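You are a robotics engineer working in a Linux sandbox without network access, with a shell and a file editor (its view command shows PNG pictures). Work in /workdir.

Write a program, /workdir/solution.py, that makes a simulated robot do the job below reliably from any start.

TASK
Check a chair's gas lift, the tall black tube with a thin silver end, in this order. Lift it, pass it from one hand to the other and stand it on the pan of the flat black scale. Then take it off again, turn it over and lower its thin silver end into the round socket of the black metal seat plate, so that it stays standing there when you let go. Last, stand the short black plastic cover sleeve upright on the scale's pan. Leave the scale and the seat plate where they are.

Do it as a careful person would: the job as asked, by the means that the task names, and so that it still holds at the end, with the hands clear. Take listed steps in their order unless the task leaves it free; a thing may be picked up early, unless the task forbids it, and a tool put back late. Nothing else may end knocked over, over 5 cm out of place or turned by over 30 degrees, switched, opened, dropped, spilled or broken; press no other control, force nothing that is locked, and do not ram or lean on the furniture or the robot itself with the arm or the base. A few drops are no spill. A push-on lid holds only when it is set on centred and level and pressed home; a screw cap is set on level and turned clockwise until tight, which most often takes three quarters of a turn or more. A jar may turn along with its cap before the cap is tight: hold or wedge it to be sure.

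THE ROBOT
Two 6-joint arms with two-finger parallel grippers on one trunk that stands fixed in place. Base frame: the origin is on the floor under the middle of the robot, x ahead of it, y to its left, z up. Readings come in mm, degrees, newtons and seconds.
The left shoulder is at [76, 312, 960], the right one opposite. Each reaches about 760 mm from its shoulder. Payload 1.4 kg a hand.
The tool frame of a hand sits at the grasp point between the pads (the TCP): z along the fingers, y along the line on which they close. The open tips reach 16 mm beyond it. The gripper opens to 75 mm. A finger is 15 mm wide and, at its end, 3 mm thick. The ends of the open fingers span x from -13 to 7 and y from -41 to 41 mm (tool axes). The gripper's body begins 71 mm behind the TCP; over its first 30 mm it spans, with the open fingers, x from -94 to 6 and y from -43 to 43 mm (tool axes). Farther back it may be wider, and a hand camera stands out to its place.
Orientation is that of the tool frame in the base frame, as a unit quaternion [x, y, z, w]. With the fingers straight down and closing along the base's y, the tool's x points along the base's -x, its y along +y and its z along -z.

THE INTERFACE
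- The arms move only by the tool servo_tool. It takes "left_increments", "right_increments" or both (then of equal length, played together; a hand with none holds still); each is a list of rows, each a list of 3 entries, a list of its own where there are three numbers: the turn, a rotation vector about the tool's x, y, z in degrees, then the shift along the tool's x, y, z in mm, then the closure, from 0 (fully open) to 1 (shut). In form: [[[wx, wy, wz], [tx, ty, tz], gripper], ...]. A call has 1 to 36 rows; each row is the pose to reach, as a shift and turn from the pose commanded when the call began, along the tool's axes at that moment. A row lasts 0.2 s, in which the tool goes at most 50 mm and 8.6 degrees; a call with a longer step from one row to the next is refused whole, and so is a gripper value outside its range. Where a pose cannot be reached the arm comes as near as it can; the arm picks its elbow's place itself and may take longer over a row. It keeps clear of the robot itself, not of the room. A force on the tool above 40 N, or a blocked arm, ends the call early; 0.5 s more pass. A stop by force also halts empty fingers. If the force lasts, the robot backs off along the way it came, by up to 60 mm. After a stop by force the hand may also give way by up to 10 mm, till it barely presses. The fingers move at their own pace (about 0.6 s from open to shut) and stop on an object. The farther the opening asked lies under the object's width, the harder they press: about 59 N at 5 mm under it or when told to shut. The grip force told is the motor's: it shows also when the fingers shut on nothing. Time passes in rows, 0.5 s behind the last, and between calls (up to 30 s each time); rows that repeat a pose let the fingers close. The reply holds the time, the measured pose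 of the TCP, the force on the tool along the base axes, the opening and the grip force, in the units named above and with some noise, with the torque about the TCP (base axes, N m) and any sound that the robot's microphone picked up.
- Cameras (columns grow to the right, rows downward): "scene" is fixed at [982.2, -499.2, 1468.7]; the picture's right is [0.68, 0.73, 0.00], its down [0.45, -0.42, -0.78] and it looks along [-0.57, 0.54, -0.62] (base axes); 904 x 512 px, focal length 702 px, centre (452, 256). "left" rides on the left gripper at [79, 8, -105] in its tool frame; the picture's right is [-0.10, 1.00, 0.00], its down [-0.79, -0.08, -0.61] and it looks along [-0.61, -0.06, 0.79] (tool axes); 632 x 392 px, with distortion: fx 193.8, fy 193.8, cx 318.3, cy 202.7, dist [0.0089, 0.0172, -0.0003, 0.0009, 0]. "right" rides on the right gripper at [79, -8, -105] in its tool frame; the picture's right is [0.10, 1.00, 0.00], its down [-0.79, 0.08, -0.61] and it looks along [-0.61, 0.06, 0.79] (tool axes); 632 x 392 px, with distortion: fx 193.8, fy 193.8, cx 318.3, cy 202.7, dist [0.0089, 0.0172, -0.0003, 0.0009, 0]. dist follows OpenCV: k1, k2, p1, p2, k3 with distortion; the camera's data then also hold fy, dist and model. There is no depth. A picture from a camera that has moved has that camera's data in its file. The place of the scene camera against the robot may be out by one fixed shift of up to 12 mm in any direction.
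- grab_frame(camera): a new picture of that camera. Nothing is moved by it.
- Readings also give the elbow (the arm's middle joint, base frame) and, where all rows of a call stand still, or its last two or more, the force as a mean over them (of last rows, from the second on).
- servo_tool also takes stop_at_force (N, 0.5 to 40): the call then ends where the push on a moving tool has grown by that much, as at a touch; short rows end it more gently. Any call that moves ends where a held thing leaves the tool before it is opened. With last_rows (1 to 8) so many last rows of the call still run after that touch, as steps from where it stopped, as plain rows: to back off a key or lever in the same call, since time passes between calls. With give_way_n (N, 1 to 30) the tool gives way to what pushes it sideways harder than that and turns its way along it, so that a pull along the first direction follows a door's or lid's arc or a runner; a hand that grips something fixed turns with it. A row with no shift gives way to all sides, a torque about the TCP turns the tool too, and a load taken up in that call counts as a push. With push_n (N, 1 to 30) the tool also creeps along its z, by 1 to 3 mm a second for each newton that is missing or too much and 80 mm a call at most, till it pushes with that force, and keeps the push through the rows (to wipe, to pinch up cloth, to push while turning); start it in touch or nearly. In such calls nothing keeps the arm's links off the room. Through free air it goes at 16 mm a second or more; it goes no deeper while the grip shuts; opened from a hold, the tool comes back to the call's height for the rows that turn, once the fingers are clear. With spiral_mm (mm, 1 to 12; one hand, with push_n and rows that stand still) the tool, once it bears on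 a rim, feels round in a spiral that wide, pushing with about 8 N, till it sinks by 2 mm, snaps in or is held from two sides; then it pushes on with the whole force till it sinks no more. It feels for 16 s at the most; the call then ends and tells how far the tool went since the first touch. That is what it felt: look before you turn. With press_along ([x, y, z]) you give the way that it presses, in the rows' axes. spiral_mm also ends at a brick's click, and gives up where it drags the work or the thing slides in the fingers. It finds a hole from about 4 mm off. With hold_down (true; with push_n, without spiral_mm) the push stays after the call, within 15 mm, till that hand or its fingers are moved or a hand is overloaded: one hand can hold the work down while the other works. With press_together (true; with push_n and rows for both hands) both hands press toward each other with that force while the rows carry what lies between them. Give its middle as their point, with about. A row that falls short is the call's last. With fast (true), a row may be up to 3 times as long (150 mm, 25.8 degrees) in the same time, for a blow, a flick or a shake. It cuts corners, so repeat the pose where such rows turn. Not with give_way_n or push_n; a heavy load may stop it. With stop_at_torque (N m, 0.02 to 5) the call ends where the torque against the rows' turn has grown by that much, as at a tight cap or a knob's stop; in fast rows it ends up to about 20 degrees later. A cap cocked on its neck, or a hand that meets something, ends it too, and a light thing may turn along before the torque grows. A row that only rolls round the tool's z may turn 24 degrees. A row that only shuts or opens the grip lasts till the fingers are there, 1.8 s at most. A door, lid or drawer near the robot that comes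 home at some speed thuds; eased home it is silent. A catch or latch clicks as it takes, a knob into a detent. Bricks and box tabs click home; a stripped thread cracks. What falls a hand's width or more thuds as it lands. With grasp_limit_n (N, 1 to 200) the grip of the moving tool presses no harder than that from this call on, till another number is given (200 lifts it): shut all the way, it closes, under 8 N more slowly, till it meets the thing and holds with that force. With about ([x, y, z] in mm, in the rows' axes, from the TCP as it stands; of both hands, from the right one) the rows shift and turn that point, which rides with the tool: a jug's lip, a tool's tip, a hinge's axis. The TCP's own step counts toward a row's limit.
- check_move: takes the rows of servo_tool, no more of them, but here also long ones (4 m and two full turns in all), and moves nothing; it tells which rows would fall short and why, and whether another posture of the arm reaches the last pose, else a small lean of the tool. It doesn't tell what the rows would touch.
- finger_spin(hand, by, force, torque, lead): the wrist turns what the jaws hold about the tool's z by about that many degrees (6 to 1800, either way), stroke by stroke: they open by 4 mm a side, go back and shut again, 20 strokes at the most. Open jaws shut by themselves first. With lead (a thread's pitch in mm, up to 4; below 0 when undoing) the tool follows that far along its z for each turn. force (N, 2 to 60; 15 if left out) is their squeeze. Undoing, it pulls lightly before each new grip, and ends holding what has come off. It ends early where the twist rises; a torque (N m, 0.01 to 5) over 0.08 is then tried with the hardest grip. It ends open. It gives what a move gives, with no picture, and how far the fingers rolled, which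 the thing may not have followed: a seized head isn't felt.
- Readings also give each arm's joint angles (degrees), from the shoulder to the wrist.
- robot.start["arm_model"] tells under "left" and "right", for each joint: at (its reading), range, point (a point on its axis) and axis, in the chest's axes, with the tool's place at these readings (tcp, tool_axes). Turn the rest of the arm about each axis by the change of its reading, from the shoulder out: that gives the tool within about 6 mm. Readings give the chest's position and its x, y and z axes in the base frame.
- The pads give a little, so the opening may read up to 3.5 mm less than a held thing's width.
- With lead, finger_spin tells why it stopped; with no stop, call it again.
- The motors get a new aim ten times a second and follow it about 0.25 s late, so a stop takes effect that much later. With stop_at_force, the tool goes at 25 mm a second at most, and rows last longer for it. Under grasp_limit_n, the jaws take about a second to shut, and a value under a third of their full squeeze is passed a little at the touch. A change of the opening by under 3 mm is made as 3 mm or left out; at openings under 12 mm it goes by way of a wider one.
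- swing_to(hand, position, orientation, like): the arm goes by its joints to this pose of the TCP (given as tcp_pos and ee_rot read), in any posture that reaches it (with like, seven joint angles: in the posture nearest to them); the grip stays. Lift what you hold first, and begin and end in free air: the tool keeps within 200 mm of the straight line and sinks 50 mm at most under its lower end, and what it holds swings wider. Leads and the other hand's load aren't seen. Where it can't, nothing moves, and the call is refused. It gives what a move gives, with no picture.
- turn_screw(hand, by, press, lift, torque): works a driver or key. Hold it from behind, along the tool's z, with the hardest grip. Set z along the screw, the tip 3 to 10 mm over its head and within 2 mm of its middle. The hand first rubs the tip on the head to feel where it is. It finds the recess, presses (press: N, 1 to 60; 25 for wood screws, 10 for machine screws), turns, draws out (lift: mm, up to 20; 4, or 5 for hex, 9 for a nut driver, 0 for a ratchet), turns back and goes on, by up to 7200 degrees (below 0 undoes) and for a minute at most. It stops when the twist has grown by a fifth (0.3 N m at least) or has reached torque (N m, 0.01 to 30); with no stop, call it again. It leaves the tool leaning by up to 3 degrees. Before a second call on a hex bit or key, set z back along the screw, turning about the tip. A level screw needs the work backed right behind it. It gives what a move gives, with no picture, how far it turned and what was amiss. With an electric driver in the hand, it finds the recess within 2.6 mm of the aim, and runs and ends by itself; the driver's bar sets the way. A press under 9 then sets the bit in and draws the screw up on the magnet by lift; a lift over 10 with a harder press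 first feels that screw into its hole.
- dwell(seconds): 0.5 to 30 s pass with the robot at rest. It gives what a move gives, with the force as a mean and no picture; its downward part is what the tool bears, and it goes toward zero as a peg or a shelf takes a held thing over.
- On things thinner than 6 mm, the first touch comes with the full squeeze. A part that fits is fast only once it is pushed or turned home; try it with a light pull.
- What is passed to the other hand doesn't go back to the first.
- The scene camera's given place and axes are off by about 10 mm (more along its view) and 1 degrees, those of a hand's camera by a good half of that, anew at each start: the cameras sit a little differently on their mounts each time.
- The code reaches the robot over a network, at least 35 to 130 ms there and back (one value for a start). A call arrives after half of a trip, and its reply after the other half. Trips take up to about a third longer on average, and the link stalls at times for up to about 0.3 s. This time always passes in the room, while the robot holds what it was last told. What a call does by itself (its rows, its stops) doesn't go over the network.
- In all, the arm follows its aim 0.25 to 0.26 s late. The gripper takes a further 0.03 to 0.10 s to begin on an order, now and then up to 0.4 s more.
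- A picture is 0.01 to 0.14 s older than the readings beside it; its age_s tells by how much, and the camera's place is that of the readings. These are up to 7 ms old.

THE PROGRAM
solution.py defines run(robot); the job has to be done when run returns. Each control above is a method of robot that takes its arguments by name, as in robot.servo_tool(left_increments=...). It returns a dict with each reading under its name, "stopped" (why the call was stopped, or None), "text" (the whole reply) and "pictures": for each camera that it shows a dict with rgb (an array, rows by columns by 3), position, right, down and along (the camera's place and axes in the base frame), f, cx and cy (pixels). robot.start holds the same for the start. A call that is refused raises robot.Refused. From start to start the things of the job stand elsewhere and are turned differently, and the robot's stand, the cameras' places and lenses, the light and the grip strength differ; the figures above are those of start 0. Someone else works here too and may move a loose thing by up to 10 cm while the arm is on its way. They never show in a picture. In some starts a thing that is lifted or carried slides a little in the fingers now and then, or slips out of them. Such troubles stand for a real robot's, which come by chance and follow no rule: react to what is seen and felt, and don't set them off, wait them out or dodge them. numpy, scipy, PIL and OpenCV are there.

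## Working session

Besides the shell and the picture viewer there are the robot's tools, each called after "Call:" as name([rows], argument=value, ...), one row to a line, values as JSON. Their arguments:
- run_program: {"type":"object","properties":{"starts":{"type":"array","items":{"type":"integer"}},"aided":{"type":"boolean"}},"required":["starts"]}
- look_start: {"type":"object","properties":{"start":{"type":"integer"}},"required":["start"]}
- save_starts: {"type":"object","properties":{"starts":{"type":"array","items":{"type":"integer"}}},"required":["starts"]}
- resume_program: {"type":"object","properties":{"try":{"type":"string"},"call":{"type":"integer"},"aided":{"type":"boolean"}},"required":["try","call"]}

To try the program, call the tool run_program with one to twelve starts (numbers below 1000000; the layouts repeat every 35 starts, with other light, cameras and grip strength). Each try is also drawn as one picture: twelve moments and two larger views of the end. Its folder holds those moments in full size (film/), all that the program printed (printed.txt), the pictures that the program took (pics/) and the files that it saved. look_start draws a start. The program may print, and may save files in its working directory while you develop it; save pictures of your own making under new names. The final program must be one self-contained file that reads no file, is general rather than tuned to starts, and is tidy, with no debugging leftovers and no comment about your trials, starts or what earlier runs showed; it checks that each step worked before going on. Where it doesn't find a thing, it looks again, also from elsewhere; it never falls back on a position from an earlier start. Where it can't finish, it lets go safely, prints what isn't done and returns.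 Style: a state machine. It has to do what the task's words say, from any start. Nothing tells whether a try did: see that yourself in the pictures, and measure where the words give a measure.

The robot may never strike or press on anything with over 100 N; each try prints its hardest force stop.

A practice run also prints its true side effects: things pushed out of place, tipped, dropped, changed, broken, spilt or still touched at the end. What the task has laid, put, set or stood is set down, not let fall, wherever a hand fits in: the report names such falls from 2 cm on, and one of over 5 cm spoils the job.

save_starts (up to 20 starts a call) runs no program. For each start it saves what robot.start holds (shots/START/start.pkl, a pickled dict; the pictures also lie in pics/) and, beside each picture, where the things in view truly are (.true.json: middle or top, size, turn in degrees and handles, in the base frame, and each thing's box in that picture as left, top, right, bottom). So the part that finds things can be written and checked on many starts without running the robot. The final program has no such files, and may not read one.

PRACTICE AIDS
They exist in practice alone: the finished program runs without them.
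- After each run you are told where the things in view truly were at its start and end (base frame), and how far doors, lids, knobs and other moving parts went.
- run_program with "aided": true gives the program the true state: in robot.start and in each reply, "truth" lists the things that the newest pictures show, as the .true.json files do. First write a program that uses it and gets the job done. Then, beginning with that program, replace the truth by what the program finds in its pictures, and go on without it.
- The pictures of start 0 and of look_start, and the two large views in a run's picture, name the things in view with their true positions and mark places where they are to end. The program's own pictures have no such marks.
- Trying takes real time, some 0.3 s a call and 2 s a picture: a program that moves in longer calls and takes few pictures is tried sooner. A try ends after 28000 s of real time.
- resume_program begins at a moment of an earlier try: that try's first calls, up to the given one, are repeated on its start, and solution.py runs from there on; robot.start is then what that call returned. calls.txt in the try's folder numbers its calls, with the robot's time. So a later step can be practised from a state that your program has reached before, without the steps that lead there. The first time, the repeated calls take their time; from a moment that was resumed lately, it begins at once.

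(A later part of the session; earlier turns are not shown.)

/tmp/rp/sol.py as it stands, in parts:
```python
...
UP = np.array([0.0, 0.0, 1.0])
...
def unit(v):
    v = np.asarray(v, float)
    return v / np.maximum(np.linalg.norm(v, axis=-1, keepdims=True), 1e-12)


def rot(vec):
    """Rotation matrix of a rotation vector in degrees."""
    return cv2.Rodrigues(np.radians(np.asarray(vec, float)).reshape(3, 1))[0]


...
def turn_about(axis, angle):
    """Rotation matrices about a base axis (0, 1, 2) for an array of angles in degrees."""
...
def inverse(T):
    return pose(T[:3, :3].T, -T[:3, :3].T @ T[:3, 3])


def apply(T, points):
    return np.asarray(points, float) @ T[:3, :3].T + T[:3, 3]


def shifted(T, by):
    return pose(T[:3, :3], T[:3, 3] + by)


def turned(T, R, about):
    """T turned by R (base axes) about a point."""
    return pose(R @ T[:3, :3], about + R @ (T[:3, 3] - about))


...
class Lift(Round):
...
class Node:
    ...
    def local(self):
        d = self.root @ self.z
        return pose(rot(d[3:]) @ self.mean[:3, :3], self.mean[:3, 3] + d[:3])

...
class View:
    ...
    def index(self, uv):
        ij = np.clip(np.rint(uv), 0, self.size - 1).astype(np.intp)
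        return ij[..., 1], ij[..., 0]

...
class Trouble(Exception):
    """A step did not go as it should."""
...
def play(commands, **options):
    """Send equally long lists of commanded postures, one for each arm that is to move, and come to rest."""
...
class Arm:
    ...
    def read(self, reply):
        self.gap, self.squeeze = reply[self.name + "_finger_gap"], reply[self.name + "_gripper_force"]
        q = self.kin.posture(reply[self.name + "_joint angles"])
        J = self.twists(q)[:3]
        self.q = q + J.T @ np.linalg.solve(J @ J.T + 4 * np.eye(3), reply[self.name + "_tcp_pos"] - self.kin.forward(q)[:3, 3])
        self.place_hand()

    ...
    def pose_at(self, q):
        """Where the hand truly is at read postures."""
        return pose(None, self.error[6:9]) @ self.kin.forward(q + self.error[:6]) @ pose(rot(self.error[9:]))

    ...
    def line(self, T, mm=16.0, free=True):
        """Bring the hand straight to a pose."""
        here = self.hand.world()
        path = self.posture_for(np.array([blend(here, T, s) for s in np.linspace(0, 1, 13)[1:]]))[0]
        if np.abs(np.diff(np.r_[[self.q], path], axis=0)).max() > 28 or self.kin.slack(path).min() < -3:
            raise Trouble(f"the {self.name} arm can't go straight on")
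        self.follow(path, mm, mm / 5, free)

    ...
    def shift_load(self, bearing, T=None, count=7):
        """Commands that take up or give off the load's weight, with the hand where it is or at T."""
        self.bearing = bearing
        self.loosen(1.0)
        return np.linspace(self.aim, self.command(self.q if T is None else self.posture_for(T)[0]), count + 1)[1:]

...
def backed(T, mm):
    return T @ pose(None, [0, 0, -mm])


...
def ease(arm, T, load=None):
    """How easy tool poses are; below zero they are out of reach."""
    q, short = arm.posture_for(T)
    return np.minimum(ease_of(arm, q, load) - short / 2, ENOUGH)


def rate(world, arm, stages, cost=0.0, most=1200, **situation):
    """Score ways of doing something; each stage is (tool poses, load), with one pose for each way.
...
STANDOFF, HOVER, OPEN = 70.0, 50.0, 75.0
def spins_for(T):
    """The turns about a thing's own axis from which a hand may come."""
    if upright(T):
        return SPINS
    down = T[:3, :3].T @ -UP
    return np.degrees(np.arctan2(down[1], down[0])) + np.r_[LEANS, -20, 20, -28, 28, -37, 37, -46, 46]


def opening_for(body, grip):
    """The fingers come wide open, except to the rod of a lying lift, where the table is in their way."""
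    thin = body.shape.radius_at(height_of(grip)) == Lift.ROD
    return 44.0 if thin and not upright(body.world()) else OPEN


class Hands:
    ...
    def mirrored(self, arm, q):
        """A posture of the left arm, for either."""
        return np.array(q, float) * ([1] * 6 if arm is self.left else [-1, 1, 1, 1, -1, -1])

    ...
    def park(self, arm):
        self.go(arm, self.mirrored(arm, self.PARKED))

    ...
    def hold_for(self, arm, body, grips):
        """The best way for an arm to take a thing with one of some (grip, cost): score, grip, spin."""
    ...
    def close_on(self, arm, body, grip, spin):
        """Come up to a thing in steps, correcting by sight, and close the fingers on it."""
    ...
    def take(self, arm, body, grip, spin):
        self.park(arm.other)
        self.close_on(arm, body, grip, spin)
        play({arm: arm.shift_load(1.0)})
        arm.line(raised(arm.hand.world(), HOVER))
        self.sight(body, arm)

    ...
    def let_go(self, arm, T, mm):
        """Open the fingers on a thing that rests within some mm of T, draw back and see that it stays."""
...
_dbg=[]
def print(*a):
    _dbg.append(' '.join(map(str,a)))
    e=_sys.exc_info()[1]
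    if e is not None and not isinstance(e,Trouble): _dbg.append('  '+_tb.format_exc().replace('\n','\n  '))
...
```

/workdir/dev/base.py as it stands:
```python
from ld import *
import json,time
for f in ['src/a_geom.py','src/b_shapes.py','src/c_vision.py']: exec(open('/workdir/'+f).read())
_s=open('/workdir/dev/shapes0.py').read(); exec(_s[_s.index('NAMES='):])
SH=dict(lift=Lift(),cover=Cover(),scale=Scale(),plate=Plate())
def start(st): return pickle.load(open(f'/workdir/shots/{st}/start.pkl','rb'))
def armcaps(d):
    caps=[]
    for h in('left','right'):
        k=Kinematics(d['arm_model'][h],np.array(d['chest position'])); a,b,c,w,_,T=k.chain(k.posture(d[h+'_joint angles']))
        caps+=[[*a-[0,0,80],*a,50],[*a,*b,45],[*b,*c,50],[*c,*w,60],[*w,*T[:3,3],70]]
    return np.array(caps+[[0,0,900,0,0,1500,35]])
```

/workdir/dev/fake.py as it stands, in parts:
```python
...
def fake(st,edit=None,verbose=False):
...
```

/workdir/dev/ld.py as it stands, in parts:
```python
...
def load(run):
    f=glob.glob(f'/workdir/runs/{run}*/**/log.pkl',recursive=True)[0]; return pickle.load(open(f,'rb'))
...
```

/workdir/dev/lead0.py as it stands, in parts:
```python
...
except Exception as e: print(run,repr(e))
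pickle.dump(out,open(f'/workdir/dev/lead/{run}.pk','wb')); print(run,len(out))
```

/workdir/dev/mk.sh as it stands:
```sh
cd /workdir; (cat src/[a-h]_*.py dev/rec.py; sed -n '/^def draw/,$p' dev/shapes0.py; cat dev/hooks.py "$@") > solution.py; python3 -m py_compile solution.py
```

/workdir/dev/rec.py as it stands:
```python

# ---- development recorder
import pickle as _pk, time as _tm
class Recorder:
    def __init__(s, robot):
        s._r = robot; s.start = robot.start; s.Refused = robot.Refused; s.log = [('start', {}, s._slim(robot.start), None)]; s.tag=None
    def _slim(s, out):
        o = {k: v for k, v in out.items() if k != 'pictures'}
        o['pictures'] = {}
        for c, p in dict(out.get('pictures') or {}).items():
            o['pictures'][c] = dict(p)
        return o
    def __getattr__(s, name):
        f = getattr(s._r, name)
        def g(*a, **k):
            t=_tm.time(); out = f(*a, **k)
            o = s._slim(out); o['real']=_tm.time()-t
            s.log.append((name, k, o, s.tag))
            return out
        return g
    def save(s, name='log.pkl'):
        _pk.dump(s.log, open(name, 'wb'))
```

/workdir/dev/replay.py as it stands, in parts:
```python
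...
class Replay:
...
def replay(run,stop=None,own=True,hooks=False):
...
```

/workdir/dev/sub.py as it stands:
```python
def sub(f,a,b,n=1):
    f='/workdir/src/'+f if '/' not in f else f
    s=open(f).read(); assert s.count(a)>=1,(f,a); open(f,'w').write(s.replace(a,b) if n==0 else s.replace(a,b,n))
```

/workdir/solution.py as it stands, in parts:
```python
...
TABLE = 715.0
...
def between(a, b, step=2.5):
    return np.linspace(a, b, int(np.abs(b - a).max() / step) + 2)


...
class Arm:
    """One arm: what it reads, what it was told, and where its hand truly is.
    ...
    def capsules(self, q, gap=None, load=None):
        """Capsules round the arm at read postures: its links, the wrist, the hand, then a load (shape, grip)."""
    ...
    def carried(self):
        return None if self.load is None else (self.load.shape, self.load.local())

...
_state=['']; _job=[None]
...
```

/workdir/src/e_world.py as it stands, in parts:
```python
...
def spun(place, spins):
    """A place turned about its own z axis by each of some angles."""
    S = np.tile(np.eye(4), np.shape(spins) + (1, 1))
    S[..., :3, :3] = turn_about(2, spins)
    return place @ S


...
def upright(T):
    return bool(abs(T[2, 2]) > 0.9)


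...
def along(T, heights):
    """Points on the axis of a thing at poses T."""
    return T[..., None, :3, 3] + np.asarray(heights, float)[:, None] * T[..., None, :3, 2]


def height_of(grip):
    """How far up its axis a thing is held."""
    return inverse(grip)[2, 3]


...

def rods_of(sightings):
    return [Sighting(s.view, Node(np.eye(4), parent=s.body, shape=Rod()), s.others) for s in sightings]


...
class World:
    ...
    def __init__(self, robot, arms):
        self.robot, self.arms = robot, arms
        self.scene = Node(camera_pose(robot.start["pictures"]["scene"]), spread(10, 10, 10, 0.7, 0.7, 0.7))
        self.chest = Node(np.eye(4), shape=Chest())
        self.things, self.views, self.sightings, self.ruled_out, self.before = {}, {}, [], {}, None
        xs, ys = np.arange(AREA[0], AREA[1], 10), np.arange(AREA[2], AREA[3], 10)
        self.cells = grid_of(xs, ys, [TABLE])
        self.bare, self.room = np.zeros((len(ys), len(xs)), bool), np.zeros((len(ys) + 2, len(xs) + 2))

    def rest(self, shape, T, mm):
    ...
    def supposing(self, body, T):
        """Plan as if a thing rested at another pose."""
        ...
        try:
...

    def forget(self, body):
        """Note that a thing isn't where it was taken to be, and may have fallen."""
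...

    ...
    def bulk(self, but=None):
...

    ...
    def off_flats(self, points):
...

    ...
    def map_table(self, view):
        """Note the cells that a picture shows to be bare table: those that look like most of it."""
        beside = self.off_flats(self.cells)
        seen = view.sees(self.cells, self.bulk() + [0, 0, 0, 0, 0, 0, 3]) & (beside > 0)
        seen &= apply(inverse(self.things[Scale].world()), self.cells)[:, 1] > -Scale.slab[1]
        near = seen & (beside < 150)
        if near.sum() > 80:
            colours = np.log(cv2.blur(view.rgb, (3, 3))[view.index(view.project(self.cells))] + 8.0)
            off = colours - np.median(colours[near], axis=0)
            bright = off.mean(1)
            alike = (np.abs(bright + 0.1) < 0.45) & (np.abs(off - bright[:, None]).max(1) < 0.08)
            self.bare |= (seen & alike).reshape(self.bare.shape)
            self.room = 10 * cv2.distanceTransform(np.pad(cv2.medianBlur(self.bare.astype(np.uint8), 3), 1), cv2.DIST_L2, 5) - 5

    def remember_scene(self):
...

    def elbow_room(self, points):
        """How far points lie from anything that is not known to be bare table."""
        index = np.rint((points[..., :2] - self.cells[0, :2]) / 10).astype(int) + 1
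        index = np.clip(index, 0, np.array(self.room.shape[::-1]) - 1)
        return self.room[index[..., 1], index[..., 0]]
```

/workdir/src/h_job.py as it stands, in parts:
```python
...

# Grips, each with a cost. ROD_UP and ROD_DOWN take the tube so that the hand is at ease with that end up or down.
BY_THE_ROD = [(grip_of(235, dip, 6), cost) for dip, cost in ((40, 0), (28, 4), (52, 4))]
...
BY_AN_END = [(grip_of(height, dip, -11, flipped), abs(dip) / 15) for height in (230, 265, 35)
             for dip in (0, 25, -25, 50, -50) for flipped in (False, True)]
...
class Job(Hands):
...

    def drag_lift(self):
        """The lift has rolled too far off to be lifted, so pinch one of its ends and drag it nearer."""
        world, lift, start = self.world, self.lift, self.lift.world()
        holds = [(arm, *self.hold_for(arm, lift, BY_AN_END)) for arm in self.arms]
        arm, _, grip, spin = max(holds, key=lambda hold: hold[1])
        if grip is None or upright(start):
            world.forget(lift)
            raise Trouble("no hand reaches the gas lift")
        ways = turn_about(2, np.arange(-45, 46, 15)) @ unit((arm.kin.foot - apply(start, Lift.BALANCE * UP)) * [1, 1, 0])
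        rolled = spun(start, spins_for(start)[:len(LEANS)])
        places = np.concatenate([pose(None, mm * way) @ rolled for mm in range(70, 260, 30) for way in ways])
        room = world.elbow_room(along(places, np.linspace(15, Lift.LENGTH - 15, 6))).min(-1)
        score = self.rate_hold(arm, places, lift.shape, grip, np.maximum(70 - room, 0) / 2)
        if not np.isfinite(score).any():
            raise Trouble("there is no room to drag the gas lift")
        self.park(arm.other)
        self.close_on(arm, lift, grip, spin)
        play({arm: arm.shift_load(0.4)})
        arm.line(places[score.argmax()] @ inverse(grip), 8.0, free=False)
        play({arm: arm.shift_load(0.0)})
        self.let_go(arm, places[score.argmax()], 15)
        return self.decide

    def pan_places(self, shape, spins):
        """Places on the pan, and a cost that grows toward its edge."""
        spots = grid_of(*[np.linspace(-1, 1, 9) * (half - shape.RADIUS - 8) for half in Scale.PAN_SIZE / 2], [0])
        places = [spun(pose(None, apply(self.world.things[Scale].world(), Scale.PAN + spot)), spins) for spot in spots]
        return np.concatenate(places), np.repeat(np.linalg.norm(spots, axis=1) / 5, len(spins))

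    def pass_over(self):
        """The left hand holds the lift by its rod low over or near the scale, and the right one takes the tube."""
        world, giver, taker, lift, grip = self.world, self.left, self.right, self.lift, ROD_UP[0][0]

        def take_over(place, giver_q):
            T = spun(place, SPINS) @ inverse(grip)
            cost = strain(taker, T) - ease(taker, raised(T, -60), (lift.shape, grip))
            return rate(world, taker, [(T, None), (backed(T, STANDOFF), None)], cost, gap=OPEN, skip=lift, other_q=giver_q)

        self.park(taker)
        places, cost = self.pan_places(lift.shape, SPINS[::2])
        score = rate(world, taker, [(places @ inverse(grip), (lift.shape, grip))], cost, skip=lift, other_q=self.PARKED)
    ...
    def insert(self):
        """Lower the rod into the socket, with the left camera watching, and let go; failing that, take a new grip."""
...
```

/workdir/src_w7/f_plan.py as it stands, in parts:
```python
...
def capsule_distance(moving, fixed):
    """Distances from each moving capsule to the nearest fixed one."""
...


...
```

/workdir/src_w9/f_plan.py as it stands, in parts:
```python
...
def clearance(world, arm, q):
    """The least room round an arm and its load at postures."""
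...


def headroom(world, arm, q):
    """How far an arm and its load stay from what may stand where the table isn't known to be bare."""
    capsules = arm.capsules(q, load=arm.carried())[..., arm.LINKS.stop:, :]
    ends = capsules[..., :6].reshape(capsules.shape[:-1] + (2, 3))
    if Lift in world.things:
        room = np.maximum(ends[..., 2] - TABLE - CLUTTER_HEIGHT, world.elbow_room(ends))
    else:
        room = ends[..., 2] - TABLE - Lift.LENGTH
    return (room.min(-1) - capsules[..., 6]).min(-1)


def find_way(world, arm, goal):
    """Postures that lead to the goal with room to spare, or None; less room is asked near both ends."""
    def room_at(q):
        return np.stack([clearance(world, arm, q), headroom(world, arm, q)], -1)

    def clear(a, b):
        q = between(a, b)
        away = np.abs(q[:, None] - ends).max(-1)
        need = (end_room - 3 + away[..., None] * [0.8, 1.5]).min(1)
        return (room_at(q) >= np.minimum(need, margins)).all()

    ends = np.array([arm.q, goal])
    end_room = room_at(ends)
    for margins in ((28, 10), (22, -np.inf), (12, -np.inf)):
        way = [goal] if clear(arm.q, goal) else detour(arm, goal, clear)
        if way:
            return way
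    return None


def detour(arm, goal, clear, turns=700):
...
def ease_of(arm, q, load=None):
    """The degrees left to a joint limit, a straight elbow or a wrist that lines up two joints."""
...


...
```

```bash
cd /workdir/dev && cat > /tmp/p5.py <<'E'
import sys; sys.path.insert(0,'/workdir/dev')
from sub import sub
s=open('/workdir/src/h_job.py').read()
a=s.index('    def drag_lift(self):'); b=s.index('    def pan_places(')
new='''    def drag_lift(self):
        """The lift has rolled where it can't be lifted, so pinch one of its ends and drag it to a better place."""
        world, lift = self.world, self.lift
        holds = [(arm, *self.hold_for(arm, lift, BY_AN_END)) for arm in self.arms]
        arm, _, grip, spin = max(holds, key=lambda hold: hold[1])
        if grip is None or upright(lift.world()):
            world.forget(lift)
            raise Trouble("no hand reaches the gas lift")
        end = self.drag_goal(arm, spun(lift.world(), spin), grip)
        self.park(arm.other)
        self.close_on(arm, lift, grip, spin)
        play({arm: arm.shift_load(0.4)})
        arm.line(end @ inverse(grip), 8.0, free=False)
        play({arm: arm.shift_load(0.0)})
        self.let_go(arm, end, 15)
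        return self.decide

    def drag_goal(self, arm, start, grip):
        """A pose to which the lying lift can be dragged without pushing anything, and where it is easy to take."""
        world, shape, heights = self.world, self.lift.shape, np.linspace(15, Lift.LENGTH - 15, 6)
        pinch = apply(start, height_of(grip) * UP)
        ways = turn_about(2, np.arange(-120, 121, 15)) @ unit((arm.kin.foot - pinch) * [1, 1, 0])
        moves = [(mm * way, turn) for mm in range(50, 260, 40) for way in ways for turn in range(-75, 76, 25)]
        sweep = np.array([[shifted(turned(start, rot(share * turn * UP), pinch), share * shift) for shift, turn in moves]
                          for share in (0.2, 0.45, 0.7, 1)])
        points = along(sweep, heights)
        beside = world.off_flats(points.reshape(-1, 3)).reshape(points.shape[:-1])
        clear = (beside > np.minimum(world.off_flats(along(start, heights)) - 2, 32)).all((0, 2))
        easy = np.max([ease(hand, spun(sweep[-1], spin) @ inverse(grips[0][0])) for hand in self.arms
                       for grips in (ROD_UP, ROD_DOWN) for spin in spins_for(start)[:3]], axis=0)
        cost = np.maximum(70 - world.elbow_room(points[-1]).min(-1), 0) / 5 - np.minimum(easy, 10) / 2
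        cost += [np.linalg.norm(shift) / 40 + abs(turn) / 25 for shift, turn in moves]
        T = sweep @ inverse(grip)
        stages = [(stage, (shape, grip)) for stage in T] + [(backed(T[-1], STANDOFF), None)]
        score = rate(world, arm, stages, np.where(clear, cost, np.inf), gap=opening_for(self.lift, grip), skip=self.lift,
                     other_q=self.mirrored(arm.other, self.PARKED))
        if not np.isfinite(score).any():
            raise Trouble("there is no room to drag the gas lift")
        return sweep[-1, score.argmax()]

'''
open('/workdir/src/h_job.py','w').write(s[:a]+new+s[b:])
E
python3 /tmp/p5.py; sh mk.sh; cat > t34.py <<'E'
import sys; from replay import *
import replay as R
J,G,loc=replay(sys.argv[1],int(sys.argv[2]),own=False,hooks=True)
print('\n'.join(l[:150] for l in G['_dbg'][-3:]))
l=[x for x in loc if 'holds' in x]
if l:
    l=l[0]; T=J.lift.world(); E=l['end']; print('from',T[:3,3].round(),T[:3,2].round(2),'to',E[:3,3].round(),E[:3,2].round(2),'plate',J.world.things[G['Plate']].world()[:2,[3,0]].T.round(1))
    with J.world.supposing(J.lift,E):
        for a in J.arms:
            for g in('ROD_UP','ROD_DOWN'): print(a.name,g,round(J.hold_for(a,J.lift,G[g])[0],1),end='; ')
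    print()
E
export OMP_NUM_THREADS=1; (python3 t34.py 033_start87 133;python3 t34.py 033_start85 153) > /tmp/o1 2>&1 & python3 t34.py 033_start86 99 > /tmp/o2 2>&1; wait; cat /tmp/o1 /tmp/o2
```

```text
replay: End('end at 133')
STATE drag_lift 132 t 256.9
  hold left -inf None
  hold right -1.0 [-11.0 0.0 230.0] dip -0
from [ 709. -472.  740.] [-0.8  0.5  0. ] to [ 499. -689.  740.] [0.3 1.  0. ] plate [[ 428.9 -267.1]
 [   0.2   -1. ]]
left ROD_UP -inf; left ROD_DOWN -inf; right ROD_UP -5.0; right ROD_DOWN -16.7; 
replay: End('end at 153')
STATE drag_lift 152 t 290.0
  hold left -17.0 [-11.0 0.0 35.0] dip -25
  hold right -inf None
from [562. 369. 740.] [ 0.9 -0.4 -0. ] to [328. 280. 740.] [ 0.9 -0.4 -0. ] plate [[ 747.3 -219.6]
 [   0.8    0.6]]
left ROD_UP -15.0; left ROD_DOWN -inf; right ROD_UP -inf; right ROD_DOWN -inf; 
replay: End('end at 99')
STATE drag_lift 98 t 181.0
  hold left -inf None
  hold right -21.8 [-11.0 0.0 35.0] dip -25
from [ 641. -199.  740.] [ 0.9 -0.3 -0. ] to [ 618. -147.  740.] [ 0.7 -0.7 -0. ] plate [[ 488.3 -227.1]
 [   1.    -0.2]]
left ROD_UP -inf; left ROD_DOWN -inf; right ROD_UP -inf; right ROD_DOWN -inf; 
```

```bash
cd /workdir/dev && cat > t35.py <<'E'
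"""height of the load's lowest point along each carry"""
import sys; from replay import *
src=open('/workdir/solution.py').read()
extra='''
_fo=Arm.follow; _H=[]
def _follow(a,path,mm=28.0,*r,**k):
    if a.load is not None and mm>20:
        c=np.r_[[a.q],path]; d=np.concatenate([between(x,y) for x,y in zip(c,c[1:])])
        caps=a.capsules(d,load=a.carried())[:,a.LOAD]; h=(np.minimum(caps[...,2],caps[...,5])-caps[...,6]).min(1)-TABLE
        _H.append(f"{_state[0][:6]}:{len(path)}w {len(d)*2.5:.0f}deg h{h.mean():.0f}/{h.max():.0f}")
    return _fo(a,path,mm,*r,**k)
Arm.follow=_follow
'''
import replay as R
for run in sys.argv[1:]:
    G={}; os.chdir('/tmp/rp'); exec(compile(src+extra,'sol','exec'),G); G['cv2']=type('c',(),{k:staticmethod(v) if callable(v) else v for k,v in vars(cv2).items() if not k.startswith('__')}|{'imwrite':staticmethod(lambda *a:0)})
    J=G['_job'][0]=G['Job'](Replay(load(run)))
    try: J.run()
    except Exception as e: pass
    print(run,' | '.join(G['_H']))
E
export OMP_NUM_THREADS=1; timeout 560 python3 t35.py 035_start202 035_start207 030_start68 030_start69 030_start76 > /tmp/o1 2>&1 & timeout 560 python3 t35.py 035_start210 030_start73 030_start74 030_start75 030_start77 > /tmp/o2 2>&1; wait; cat /tmp/o1 /tmp/o2
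```

```text
035_start202 pass_o:2w 48deg h119/182 | weigh:2w 30deg h119/172 | lay_do:3w 118deg h157/282 | insert:3w 105deg h117/143
035_start207 pass_o:4w 72deg h87/139 | weigh:2w 28deg h114/168 | lay_do:3w 148deg h200/433 | insert:3w 120deg h164/267 | stand_:3w 72deg h163/216
030_start68 pass_o:2w 40deg h117/186 | weigh:2w 30deg h121/176 | lay_do:3w 120deg h191/282 | insert:3w 148deg h154/205 | stand_:3w 75deg h158/191
030_start69 pass_o:2w 62deg h143/218 | weigh:2w 30deg h125/184 | lay_do:3w 152deg h275/423 | insert:3w 112deg h170/202 | stand_:3w 92deg h208/309
030_start76 pass_o:2w 55deg h124/185 | weigh:1w 10deg h68/76 | lay_do:3w 138deg h81/105 | fetch_:2w 92deg h60/117 | insert:1w 62deg h130/139
035_start210 pass_o:2w 65deg h217/381 | weigh:2w 32deg h125/184 | lay_do:4w 145deg h249/476 | fetch_:3w 168deg h154/257 | insert:1w 92deg h142/162 | stand_:3w 98deg h184/267
030_start73 pass_o:2w 48deg h134/206 | weigh:2w 30deg h125/182 | lay_do:3w 142deg h223/444 | insert:3w 115deg h139/171
030_start74 pass_o:3w 58deg h105/178 | weigh:2w 28deg h106/146 | lay_do:3w 162deg h224/427 | insert:3w 102deg h132/184 | stand_:3w 105deg h212/315
030_start75 pass_o:3w 60deg h125/182 | weigh:2w 30deg h123/178 | lay_do:3w 142deg h131/221 | insert:2w 98deg h122/187
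030_start77 pass_o:2w 75deg h134/192 | weigh:2w 35deg h115/164 | lay_do:3w 102deg h95/155 | insert:2w 80deg h81/160 | stand_:3w 115deg h179/237
```

```bash
cd /workdir/dev && cat > /tmp/p6.py <<'E'
import sys; sys.path.insert(0,'/workdir/dev')
from sub import sub
sub('e_world.py','''        self.bare, self.room = np.zeros((len(ys), len(xs)), bool), np.zeros((len(ys) + 2, len(xs) + 2))
''','''        self.bare = np.zeros((len(ys), len(xs)), bool)
        self.bare_room = self.known_room = room_in(self.bare)
''')
sub('e_world.py','''            self.room = 10 * cv2.distanceTransform(np.pad(cv2.medianBlur(self.bare.astype(np.uint8), 3), 1), cv2.DIST_L2, 5) - 5
''','''            taken = (beside < 30) | (capsule_distance(np.c_[self.cells, self.cells, 0 * beside], self.bulk()) < 35)
            self.bare_room, self.known_room = room_in(self.bare), room_in(self.bare | taken.reshape(self.bare.shape))
''')
sub('e_world.py','''    def elbow_room(self, points):
        """How far points lie from anything that is not known to be bare table."""
        index = np.rint((points[..., :2] - self.cells[0, :2]) / 10).astype(int) + 1
        index = np.clip(index, 0, np.array(self.room.shape[::-1]) - 1)
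        return self.room[index[..., 1], index[..., 0]]
''','''    def elbow_room(self, points, clutter_only=False):
        """How far points lie from all that isn't known to be bare table, or only from what is wholly unknown."""
        room = self.known_room if clutter_only else self.bare_room
        index = np.rint((points[..., :2] - self.cells[0, :2]) / 10).astype(int) + 1
        index = np.clip(index, 0, np.array(room.shape[::-1]) - 1)
        return room[index[..., 1], index[..., 0]]
''')
sub('e_world.py','''def rods_of(''','''def room_in(cells):
    """For a map of free cells, padded by one all round, the mm from each to the nearest that isn't free."""
    return 10 * cv2.distanceTransform(np.pad(cv2.medianBlur(cells.astype(np.uint8), 3), 1), cv2.DIST_L2, 5) - 5


def rods_of(''')
sub('f_plan.py','''world.elbow_room(ends))''','''world.elbow_room(ends, clutter_only=True))''')
sub('f_plan.py','''    """How far an arm and its load stay from what may stand where the table isn't known to be bare."""''',
'''    """How far an arm and its load stay from what may stand on the parts of the table that aren't known."""''')
sub('f_plan.py','''        if way:
            return way
    return None
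''','''        if way:
            better = smoothed(world, arm, way) if len(way) > 1 or arm.load is not None else way
            return better if all(map(clear, [arm.q] + better, better)) else way
    return None


def smoothed(world, arm, way, sweeps=20):
    """Bend a way so that it is short, keeps well clear of things and carries a load low."""
    def toll(a, b):
        q = np.linspace(a, b, 7)[1::2]
        rates = 200 + 8 * np.maximum(60 - clearance(world, arm, q), 0) + 5 * np.maximum(30 - headroom(world, arm, q), 0)
        rates += 60 * np.maximum(8 - ease_of(arm, q, arm.carried()), 0)
        if arm.load is not None:
            rates += along(arm.pose_at(q) @ arm.load.local(), [arm.load.shape.BALANCE])[..., 0, 2] - TABLE
        length = np.linalg.norm(b - a, axis=-1)
        return rates.mean(0) * length * (1 + length / 250)

    random = np.random.default_rng(1)
    knots = np.concatenate([[arm.q]] + [between(a, b, 22.0)[1:] for a, b in zip([arm.q] + way, way)])
    for width in np.linspace(7, 1.5, sweeps):
        for k in range(1, len(knots) - 1):
            pull = (knots[k - 1] + knots[k + 1]) / 2 - knots[k]
            tries = knots[k] + random.uniform(0, 1, (14, 1)) * pull + random.normal(size=(14, 6)) * width
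            tries[0] = knots[k]
            knots[k] = tries[(toll(knots[k - 1] + 0 * tries, tries) + toll(tries, knots[k + 1])).argmin()]
    return list(knots[1:])
''')
E
python3 /tmp/p6.py; grep -n "\.room\b" ../src/* *.py | head; cat > /tmp/tm.py <<'E'
_sm=smoothed
def smoothed(w,a,way):
    t=_tm.process_time(); o=_sm(w,a,way)
    f=lambda p:np.concatenate([between(x,y) for x,y in zip([a.q]+p,p)])
    c=[clearance(w,a,f(p)) for p in (way,o)]
    print(f'  smooth {_tm.process_time()-t:.1f}s',*[f'{len(x)} low10 {np.percentile(x,10):.0f} med {np.median(x):.0f};' for x in c]); _S.append(_dbg[-1]); return o
_S=[]
E
sh mk.sh /tmp/tm.py; sed -i "s/print(run,' | '.join(G\['_H'\]))/print(run,' | '.join(G['_H'])); print('\\\\n'.join(G.get('_S',[])[:9]))/" t35.py; export OMP_NUM_THREADS=1; timeout 560 python3 t35.py 035_start207 030_start69  > /tmp/o1 2>&1 & timeout 560 python3 t35.py 035_start210 030_start74  > /tmp/o2 2>&1; wait; cat /tmp/o1 /tmp/o2
```

```text
fake.py:29:        W.bare=ok.reshape(W.bare.shape); W.room=10*cv2.distanceTransform(np.pad(W.bare.astype(np.uint8),1),cv2.DIST_L2,5)-5; return J.decide
final_034.py:1039:        self.bare, self.room = np.zeros((len(ys), len(xs)), bool), np.zeros((len(ys) + 2, len(xs) + 2))
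final_034.py:1320:            self.room = 10 * cv2.distanceTransform(np.pad(cv2.medianBlur(self.bare.astype(np.uint8), 3), 1), cv2.DIST_L2, 5) - 5
final_034.py:1325:        index = np.clip(index, 0, np.array(self.room.shape[::-1]) - 1)
final_034.py:1326:        return self.room[index[..., 1], index[..., 0]]
035_start207 pass_o:2w 38deg h69/78
  smooth 0.2s 13 low10 47 med 51; 15 low10 51 med 59;
030_start69 pass_o:3w 62deg h73/84
  smooth 0.4s 22 low10 49 med 55; 25 low10 53 med 61;
035_start210 pass_o:2w 42deg h70/80
  smooth 0.2s 16 low10 46 med 51; 17 low10 51 med 60;
030_start74 pass_o:2w 42deg h71/85
  smooth 0.2s 15 low10 46 med 52; 17 low10 50 med 63;
```

```bash
cd /workdir/dev && cut -c1-260 fake.py
```

```text
"""A kinematic stand-in for the robot, to exercise planning and the state machine without pictures."""
from base import *
import sys,io
for f in sorted(glob.glob('/workdir/src/[d-h]_*.py')): exec(open(f).read())
def play(commands,**o):
    for a,c in commands.items():
        a.aim=c[-1]; q=a.aim.copy()
        for _ in range(3): q=a.aim-(a.command(q)-q)
        a.q=q; a.place_hand()
        if a.load is not None:
            W=a.W; T=a.load.world(); sh=a.load.shape
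            if T[2,2]<-.7: low=W.tip()[2]-31
            else: P,pt=levelled(sh,T); low=pt[2]-(0 if upright(T) else sh.RADIUS)-TABLE-18*(W.beside(Scale,pt[None])[0]<0)
            if low<0: a.q=a.posture_for(raised(a.hand.world(),-low))[0]; a.place_hand()
        a.gap=75 if not a.closure else a.want
class FakeRobot:
    class Refused(Exception): pass
    def __init__(s,st): s.start=start(st)
def fake(st,edit=None,verbose=False):
    J=Job(FakeRobot(st)); W=J.world; T=truth(st)
    if edit: edit(T)
    for k in T: W.rest(SH[k],T[k],.5)
    log=[]
    for a in J.arms: a.W=W; a.learn=lambda *x:None; a.law[:,1:3]=1e-3; a.sample_view=W.view(a.name,J.robot.start['pictures'][a.name])
    W.views={c:W.view(c,J.robot.start['pictures'][c]) for c in ('scene','right','left')}
    W.look=lambda *c:[]; W.confirms=lambda *a:True; W.shown=lambda *a:1
    def chart():
        c=W.cells; ok=(c[:,0]>270)&(c[:,0]<900)&(c[:,1]>-750)&(c[:,1]<350)&(W.beside(Scale,c)>10)&(W.beside(Plate,c)>15)&~((c[:,0]>720)&(c[:,1]<-550))
        W.bare=ok.reshape(W.bare.shape); W.room=10*cv2.distanceTransform(np.pad(W.bare.astype(np.uint8),1),cv2.DIST_L2,5)-5; return J.decide
    J.chart=chart; W.map_table=lambda v:None; J.survey=J.decide
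    co=J.close_on
    def close_on(arm,body,grip,spin):
        arm.want=2*(14 if inverse(grip)[2,3]>191 else body.shape.RADIUS); co(arm,body,grip,spin)
        G=inverse(grip); log.append(f'{arm.name[0]}:{G[2,3]:.0f}/{-np.degrees(np.arcsin(G[2,2])):.0f}/{G[0,3]:.0f} e{ease_of(arm,arm.q):.0f}')
    J.close_on=close_on
    fc=J.fetch_cover
    def fetch_cover():
        p=J.cover.world()[:2,3].copy(); a=J.holder; o=fc(); d=J.cover.world()[:2,3]-p
        if d.any(): log.append(f"FETCH {d.round()} lean {angle_between(J.lift.world()[:3,2],UP):.0f}")
        return o
    J.fetch_cover=fetch_cover
    lg=J.let_go
    def let_go(arm,T,mm): log.append(f'@{T[0,3]:.0f},{T[1,3]:.0f} e{ease_of(arm,arm.q):.0f}'+(f' c{np.linalg.norm(apply(inverse(W.things[Scale].world()),T[:3,3])[:2]-[0,18]):.0f}' if abs(T[2,3]-733)<1 else '')); return lg(arm,T,mm)
    J.let_go=let_go
    state=J.decide; t0=time.time(); n=0
    while state is not None and n<40:
        n+=1
        if verbose and state.__name__!='decide': log.append(state.__name__)
        try: state=state()
        except Trouble as e: log.append(f'TROUBLE {state.__name__} {e}'); break
    return J,' | '.join(log)+f' {time.time()-t0:.0f}s'
if __name__=='__main__':
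    for st in map(int,sys.argv[1:]): print(st,fake(st)[1],flush=True)
```

```bash
cd /workdir/dev && python3 - <<'E'
from sub import sub
sub('/workdir/dev/fake.py',"W.room=10*cv2.distanceTransform(np.pad(W.bare.astype(np.uint8),1),cv2.DIST_L2,5)-5;","W.bare_room=room_in(W.bare); W.known_room=room_in(W.bare|((W.off_flats(c)<30)|(capsule_distance(np.c_[c,c,0*c[:,0]],W.bulk())<35)).reshape(W.bare.shape));")
E
cat > t36.py <<'E'
import fake,sys; from fake import *
_sm=fake.smoothed; out=[]
def sm(w,a,way):
    t=time.process_time(); o=_sm(w,a,way); t=time.process_time()-t; s=[]
    for p in(way,o):
        d=np.concatenate([between(x,y) for x,y in zip([a.q]+p,p)]); c=clearance(w,a,d)
        h=0*c
        if a.load is not None: caps=a.capsules(d,load=a.carried())[:,a.LOAD]; h=(np.minimum(caps[...,2],caps[...,5])-caps[...,6]).min(1)-TABLE
        s.append(f'{len(d)*2.5:.0f}d c{np.percentile(c,15):.0f} h{h.mean():.0f}/{h.max():.0f}')
    out.append([f"{a.name[0]}{'' if a.load is None else a.load.shape.name[0].upper()} {s[0]} > {s[1]} {t:.1f}s",o]); return o
fake.smoothed=sm
_fw=fake.find_way
def fw(w,a,g):
    n=len(out); r=_fw(w,a,g)
    if len(out)>n and r is not out[-1][1]: out[-1][0]+=' REJECTED'
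    return r
fake.find_way=fw
for st in map(int,sys.argv[1:]):
    out.clear(); r=fake.fake(st)[1]; print(st,r[-40:]); print('   '+'\n   '.join(o[0] for o in out))
E
export OMP_NUM_THREADS=1; python3 t36.py 0 102 104 > /tmp/o1 2>&1 & python3 t36.py 105 101 > /tmp/o2 2>&1; wait; cat /tmp/o1 /tmp/o2
```

```text
Traceback (most recent call last):
  File "/workdir/dev/t36.py", line 2, in <module>
    _sm=fake.smoothed; out=[]
        ^^^^^^^^^^^^^
AttributeError: 'function' object has no attribute 'smoothed'
Traceback (most recent call last):
  File "/workdir/dev/t36.py", line 2, in <module>
    _sm=fake.smoothed; out=[]
        ^^^^^^^^^^^^^
AttributeError: 'function' object has no attribute 'smoothed'
```

```bash
cd /workdir/dev && sed -i '1s/.*/import sys; from fake import *; fake=sys.modules["fake"]/' t36.py; export OMP_NUM_THREADS=1; python3 t36.py 0 102 104 > /tmp/o1 2>&1 & python3 t36.py 105 101 > /tmp/o2 2>&1; wait; cat /tmp/o1 /tmp/o2
```

```text
0 ift the gas lift has left the fingers 0s
   
102 ift the gas lift has left the fingers 0s
   
104 ift the gas lift has left the fingers 0s
   
105 ift the gas lift has left the fingers 0s
   
101 ift the gas lift has left the fingers 0s
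   
```

```bash
cd /workdir/dev && sed -i 's/a.gap=75 if not a.closure else a.want/a.gap=75 if not a.closure else a.want; a.squeeze=30/; s/W.look=lambda \*c:\[\];/W.look=lambda *c:[]; W.swap_ends=lambda:False;/' fake.py; export OMP_NUM_THREADS=1; python3 t36.py 0 102 104 > /tmp/o1 2>&1 & python3 t36.py 105 101 > /tmp/o2 2>&1; wait; cat /tmp/o1 /tmp/o2
```

```text
0 e15 | l:51/26/3 e15 | @472,40 e34 c0 19s
   lG 38d c47 h61/75 > 42d c54 h70/80 0.2s
   r 128d c63 h0/0 > 142d c79 h0/0 0.9s
   rG 8d c44 h66/73 > 8d c44 h66/73 0.0s
   rG 108d c37 h101/180 > 125d c55 h67/98 1.0s
   r 160d c37 h0/0 > 182d c68 h0/0 1.2s
   rG 110d c44 h104/231 > 120d c58 h69/116 0.8s
   rG 92d c52 h145/163 > 115d c57 h96/142 0.8s
   r 115d c37 h0/0 > 132d c62 h0/0 0.9s
   lC 70d c35 h48/55 > 82d c53 h76/110 0.6s
   l 160d c87 h0/0 > 175d c73 h0/0 1.2s
102 19 | r:34/45/3 e22 | @458,-56 e39 c0 12s
   lG 35d c45 h59/75 > 38d c53 h69/82 0.2s
   r 128d c58 h0/0 > 142d c69 h0/0 0.9s
   rG 8d c44 h66/73 > 8d c44 h66/73 0.0s
   rG 115d c54 h114/149 > 125d c55 h76/109 1.0s
   r 155d c33 h0/0 > 180d c73 h0/0 1.2s
   rG 108d c35 h123/153 > 110d c53 h104/133 0.8s
   r 132d c37 h0/0 > 128d c59 h0/0 1.1s
   rC 45d c30 h48/55 > 48d c44 h74/100 0.2s
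   r 120d c41 h0/0 > 130d c60 h0/0 0.9s
104  e42 | r:40/34/3 e17 | @508,3 e34 c0 13s
   lG 52d c50 h65/76 > 60d c57 h74/85 0.4s
   rG 12d c44 h66/73 > 12d c44 h66/73 0.0s
   rG 102d c44 h95/165 > 118d c56 h75/100 1.0s
   r 145d c38 h0/0 > 168d c67 h0/0 1.1s
   rG 100d c46 h104/175 > 110d c48 h89/154 0.8s
   r 128d c42 h0/0 > 102d c57 h0/0 1.2s REJECTED
   rC 48d c31 h47/55 > 50d c43 h73/101 0.2s
   r 140d c43 h0/0 > 152d c65 h0/0 1.0s
105 e15 | l:51/26/3 e15 | @472,40 e34 c0 19s
   lG 38d c47 h61/75 > 42d c54 h70/80 0.2s
   r 128d c62 h0/0 > 142d c78 h0/0 0.9s
   rG 8d c44 h66/73 > 8d c44 h66/73 0.0s
   rG 108d c37 h101/180 > 125d c55 h67/98 1.0s
   r 160d c37 h0/0 > 182d c68 h0/0 1.2s
   rG 110d c44 h104/231 > 120d c58 h69/116 0.8s
   rG 92d c52 h145/163 > 115d c57 h96/142 0.8s
   r 118d c37 h0/0 > 132d c62 h0/0 0.9s
   lC 70d c35 h48/55 > 82d c53 h76/111 0.6s
   l 160d c87 h0/0 > 175d c73 h0/0 1.2s
101 26 | l:40/34/3 e20 | @458,-15 e38 c0 13s
   lG 38d c43 h61/75 > 42d c55 h74/87 0.2s
   r 128d c63 h0/0 > 142d c72 h0/0 0.9s
   rG 8d c44 h66/73 > 8d c44 h66/73 0.0s
   rG 115d c42 h65/95 > 128d c59 h72/123 1.0s
   r 158d c34 h0/0 > 172d c72 h0/0 1.2s
   rG 100d c45 h103/143 > 102d c58 h81/132 0.8s
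   r 128d c51 h0/0 > 138d c60 h0/0 0.9s
   lC 48d c32 h48/55 > 58d c46 h73/87 0.4s
   l 140d c88 h0/0 > 152d c82 h0/0 1.0s
```

```bash
cd /workdir && sh dev/mk.sh
```

```text
(no output)
```

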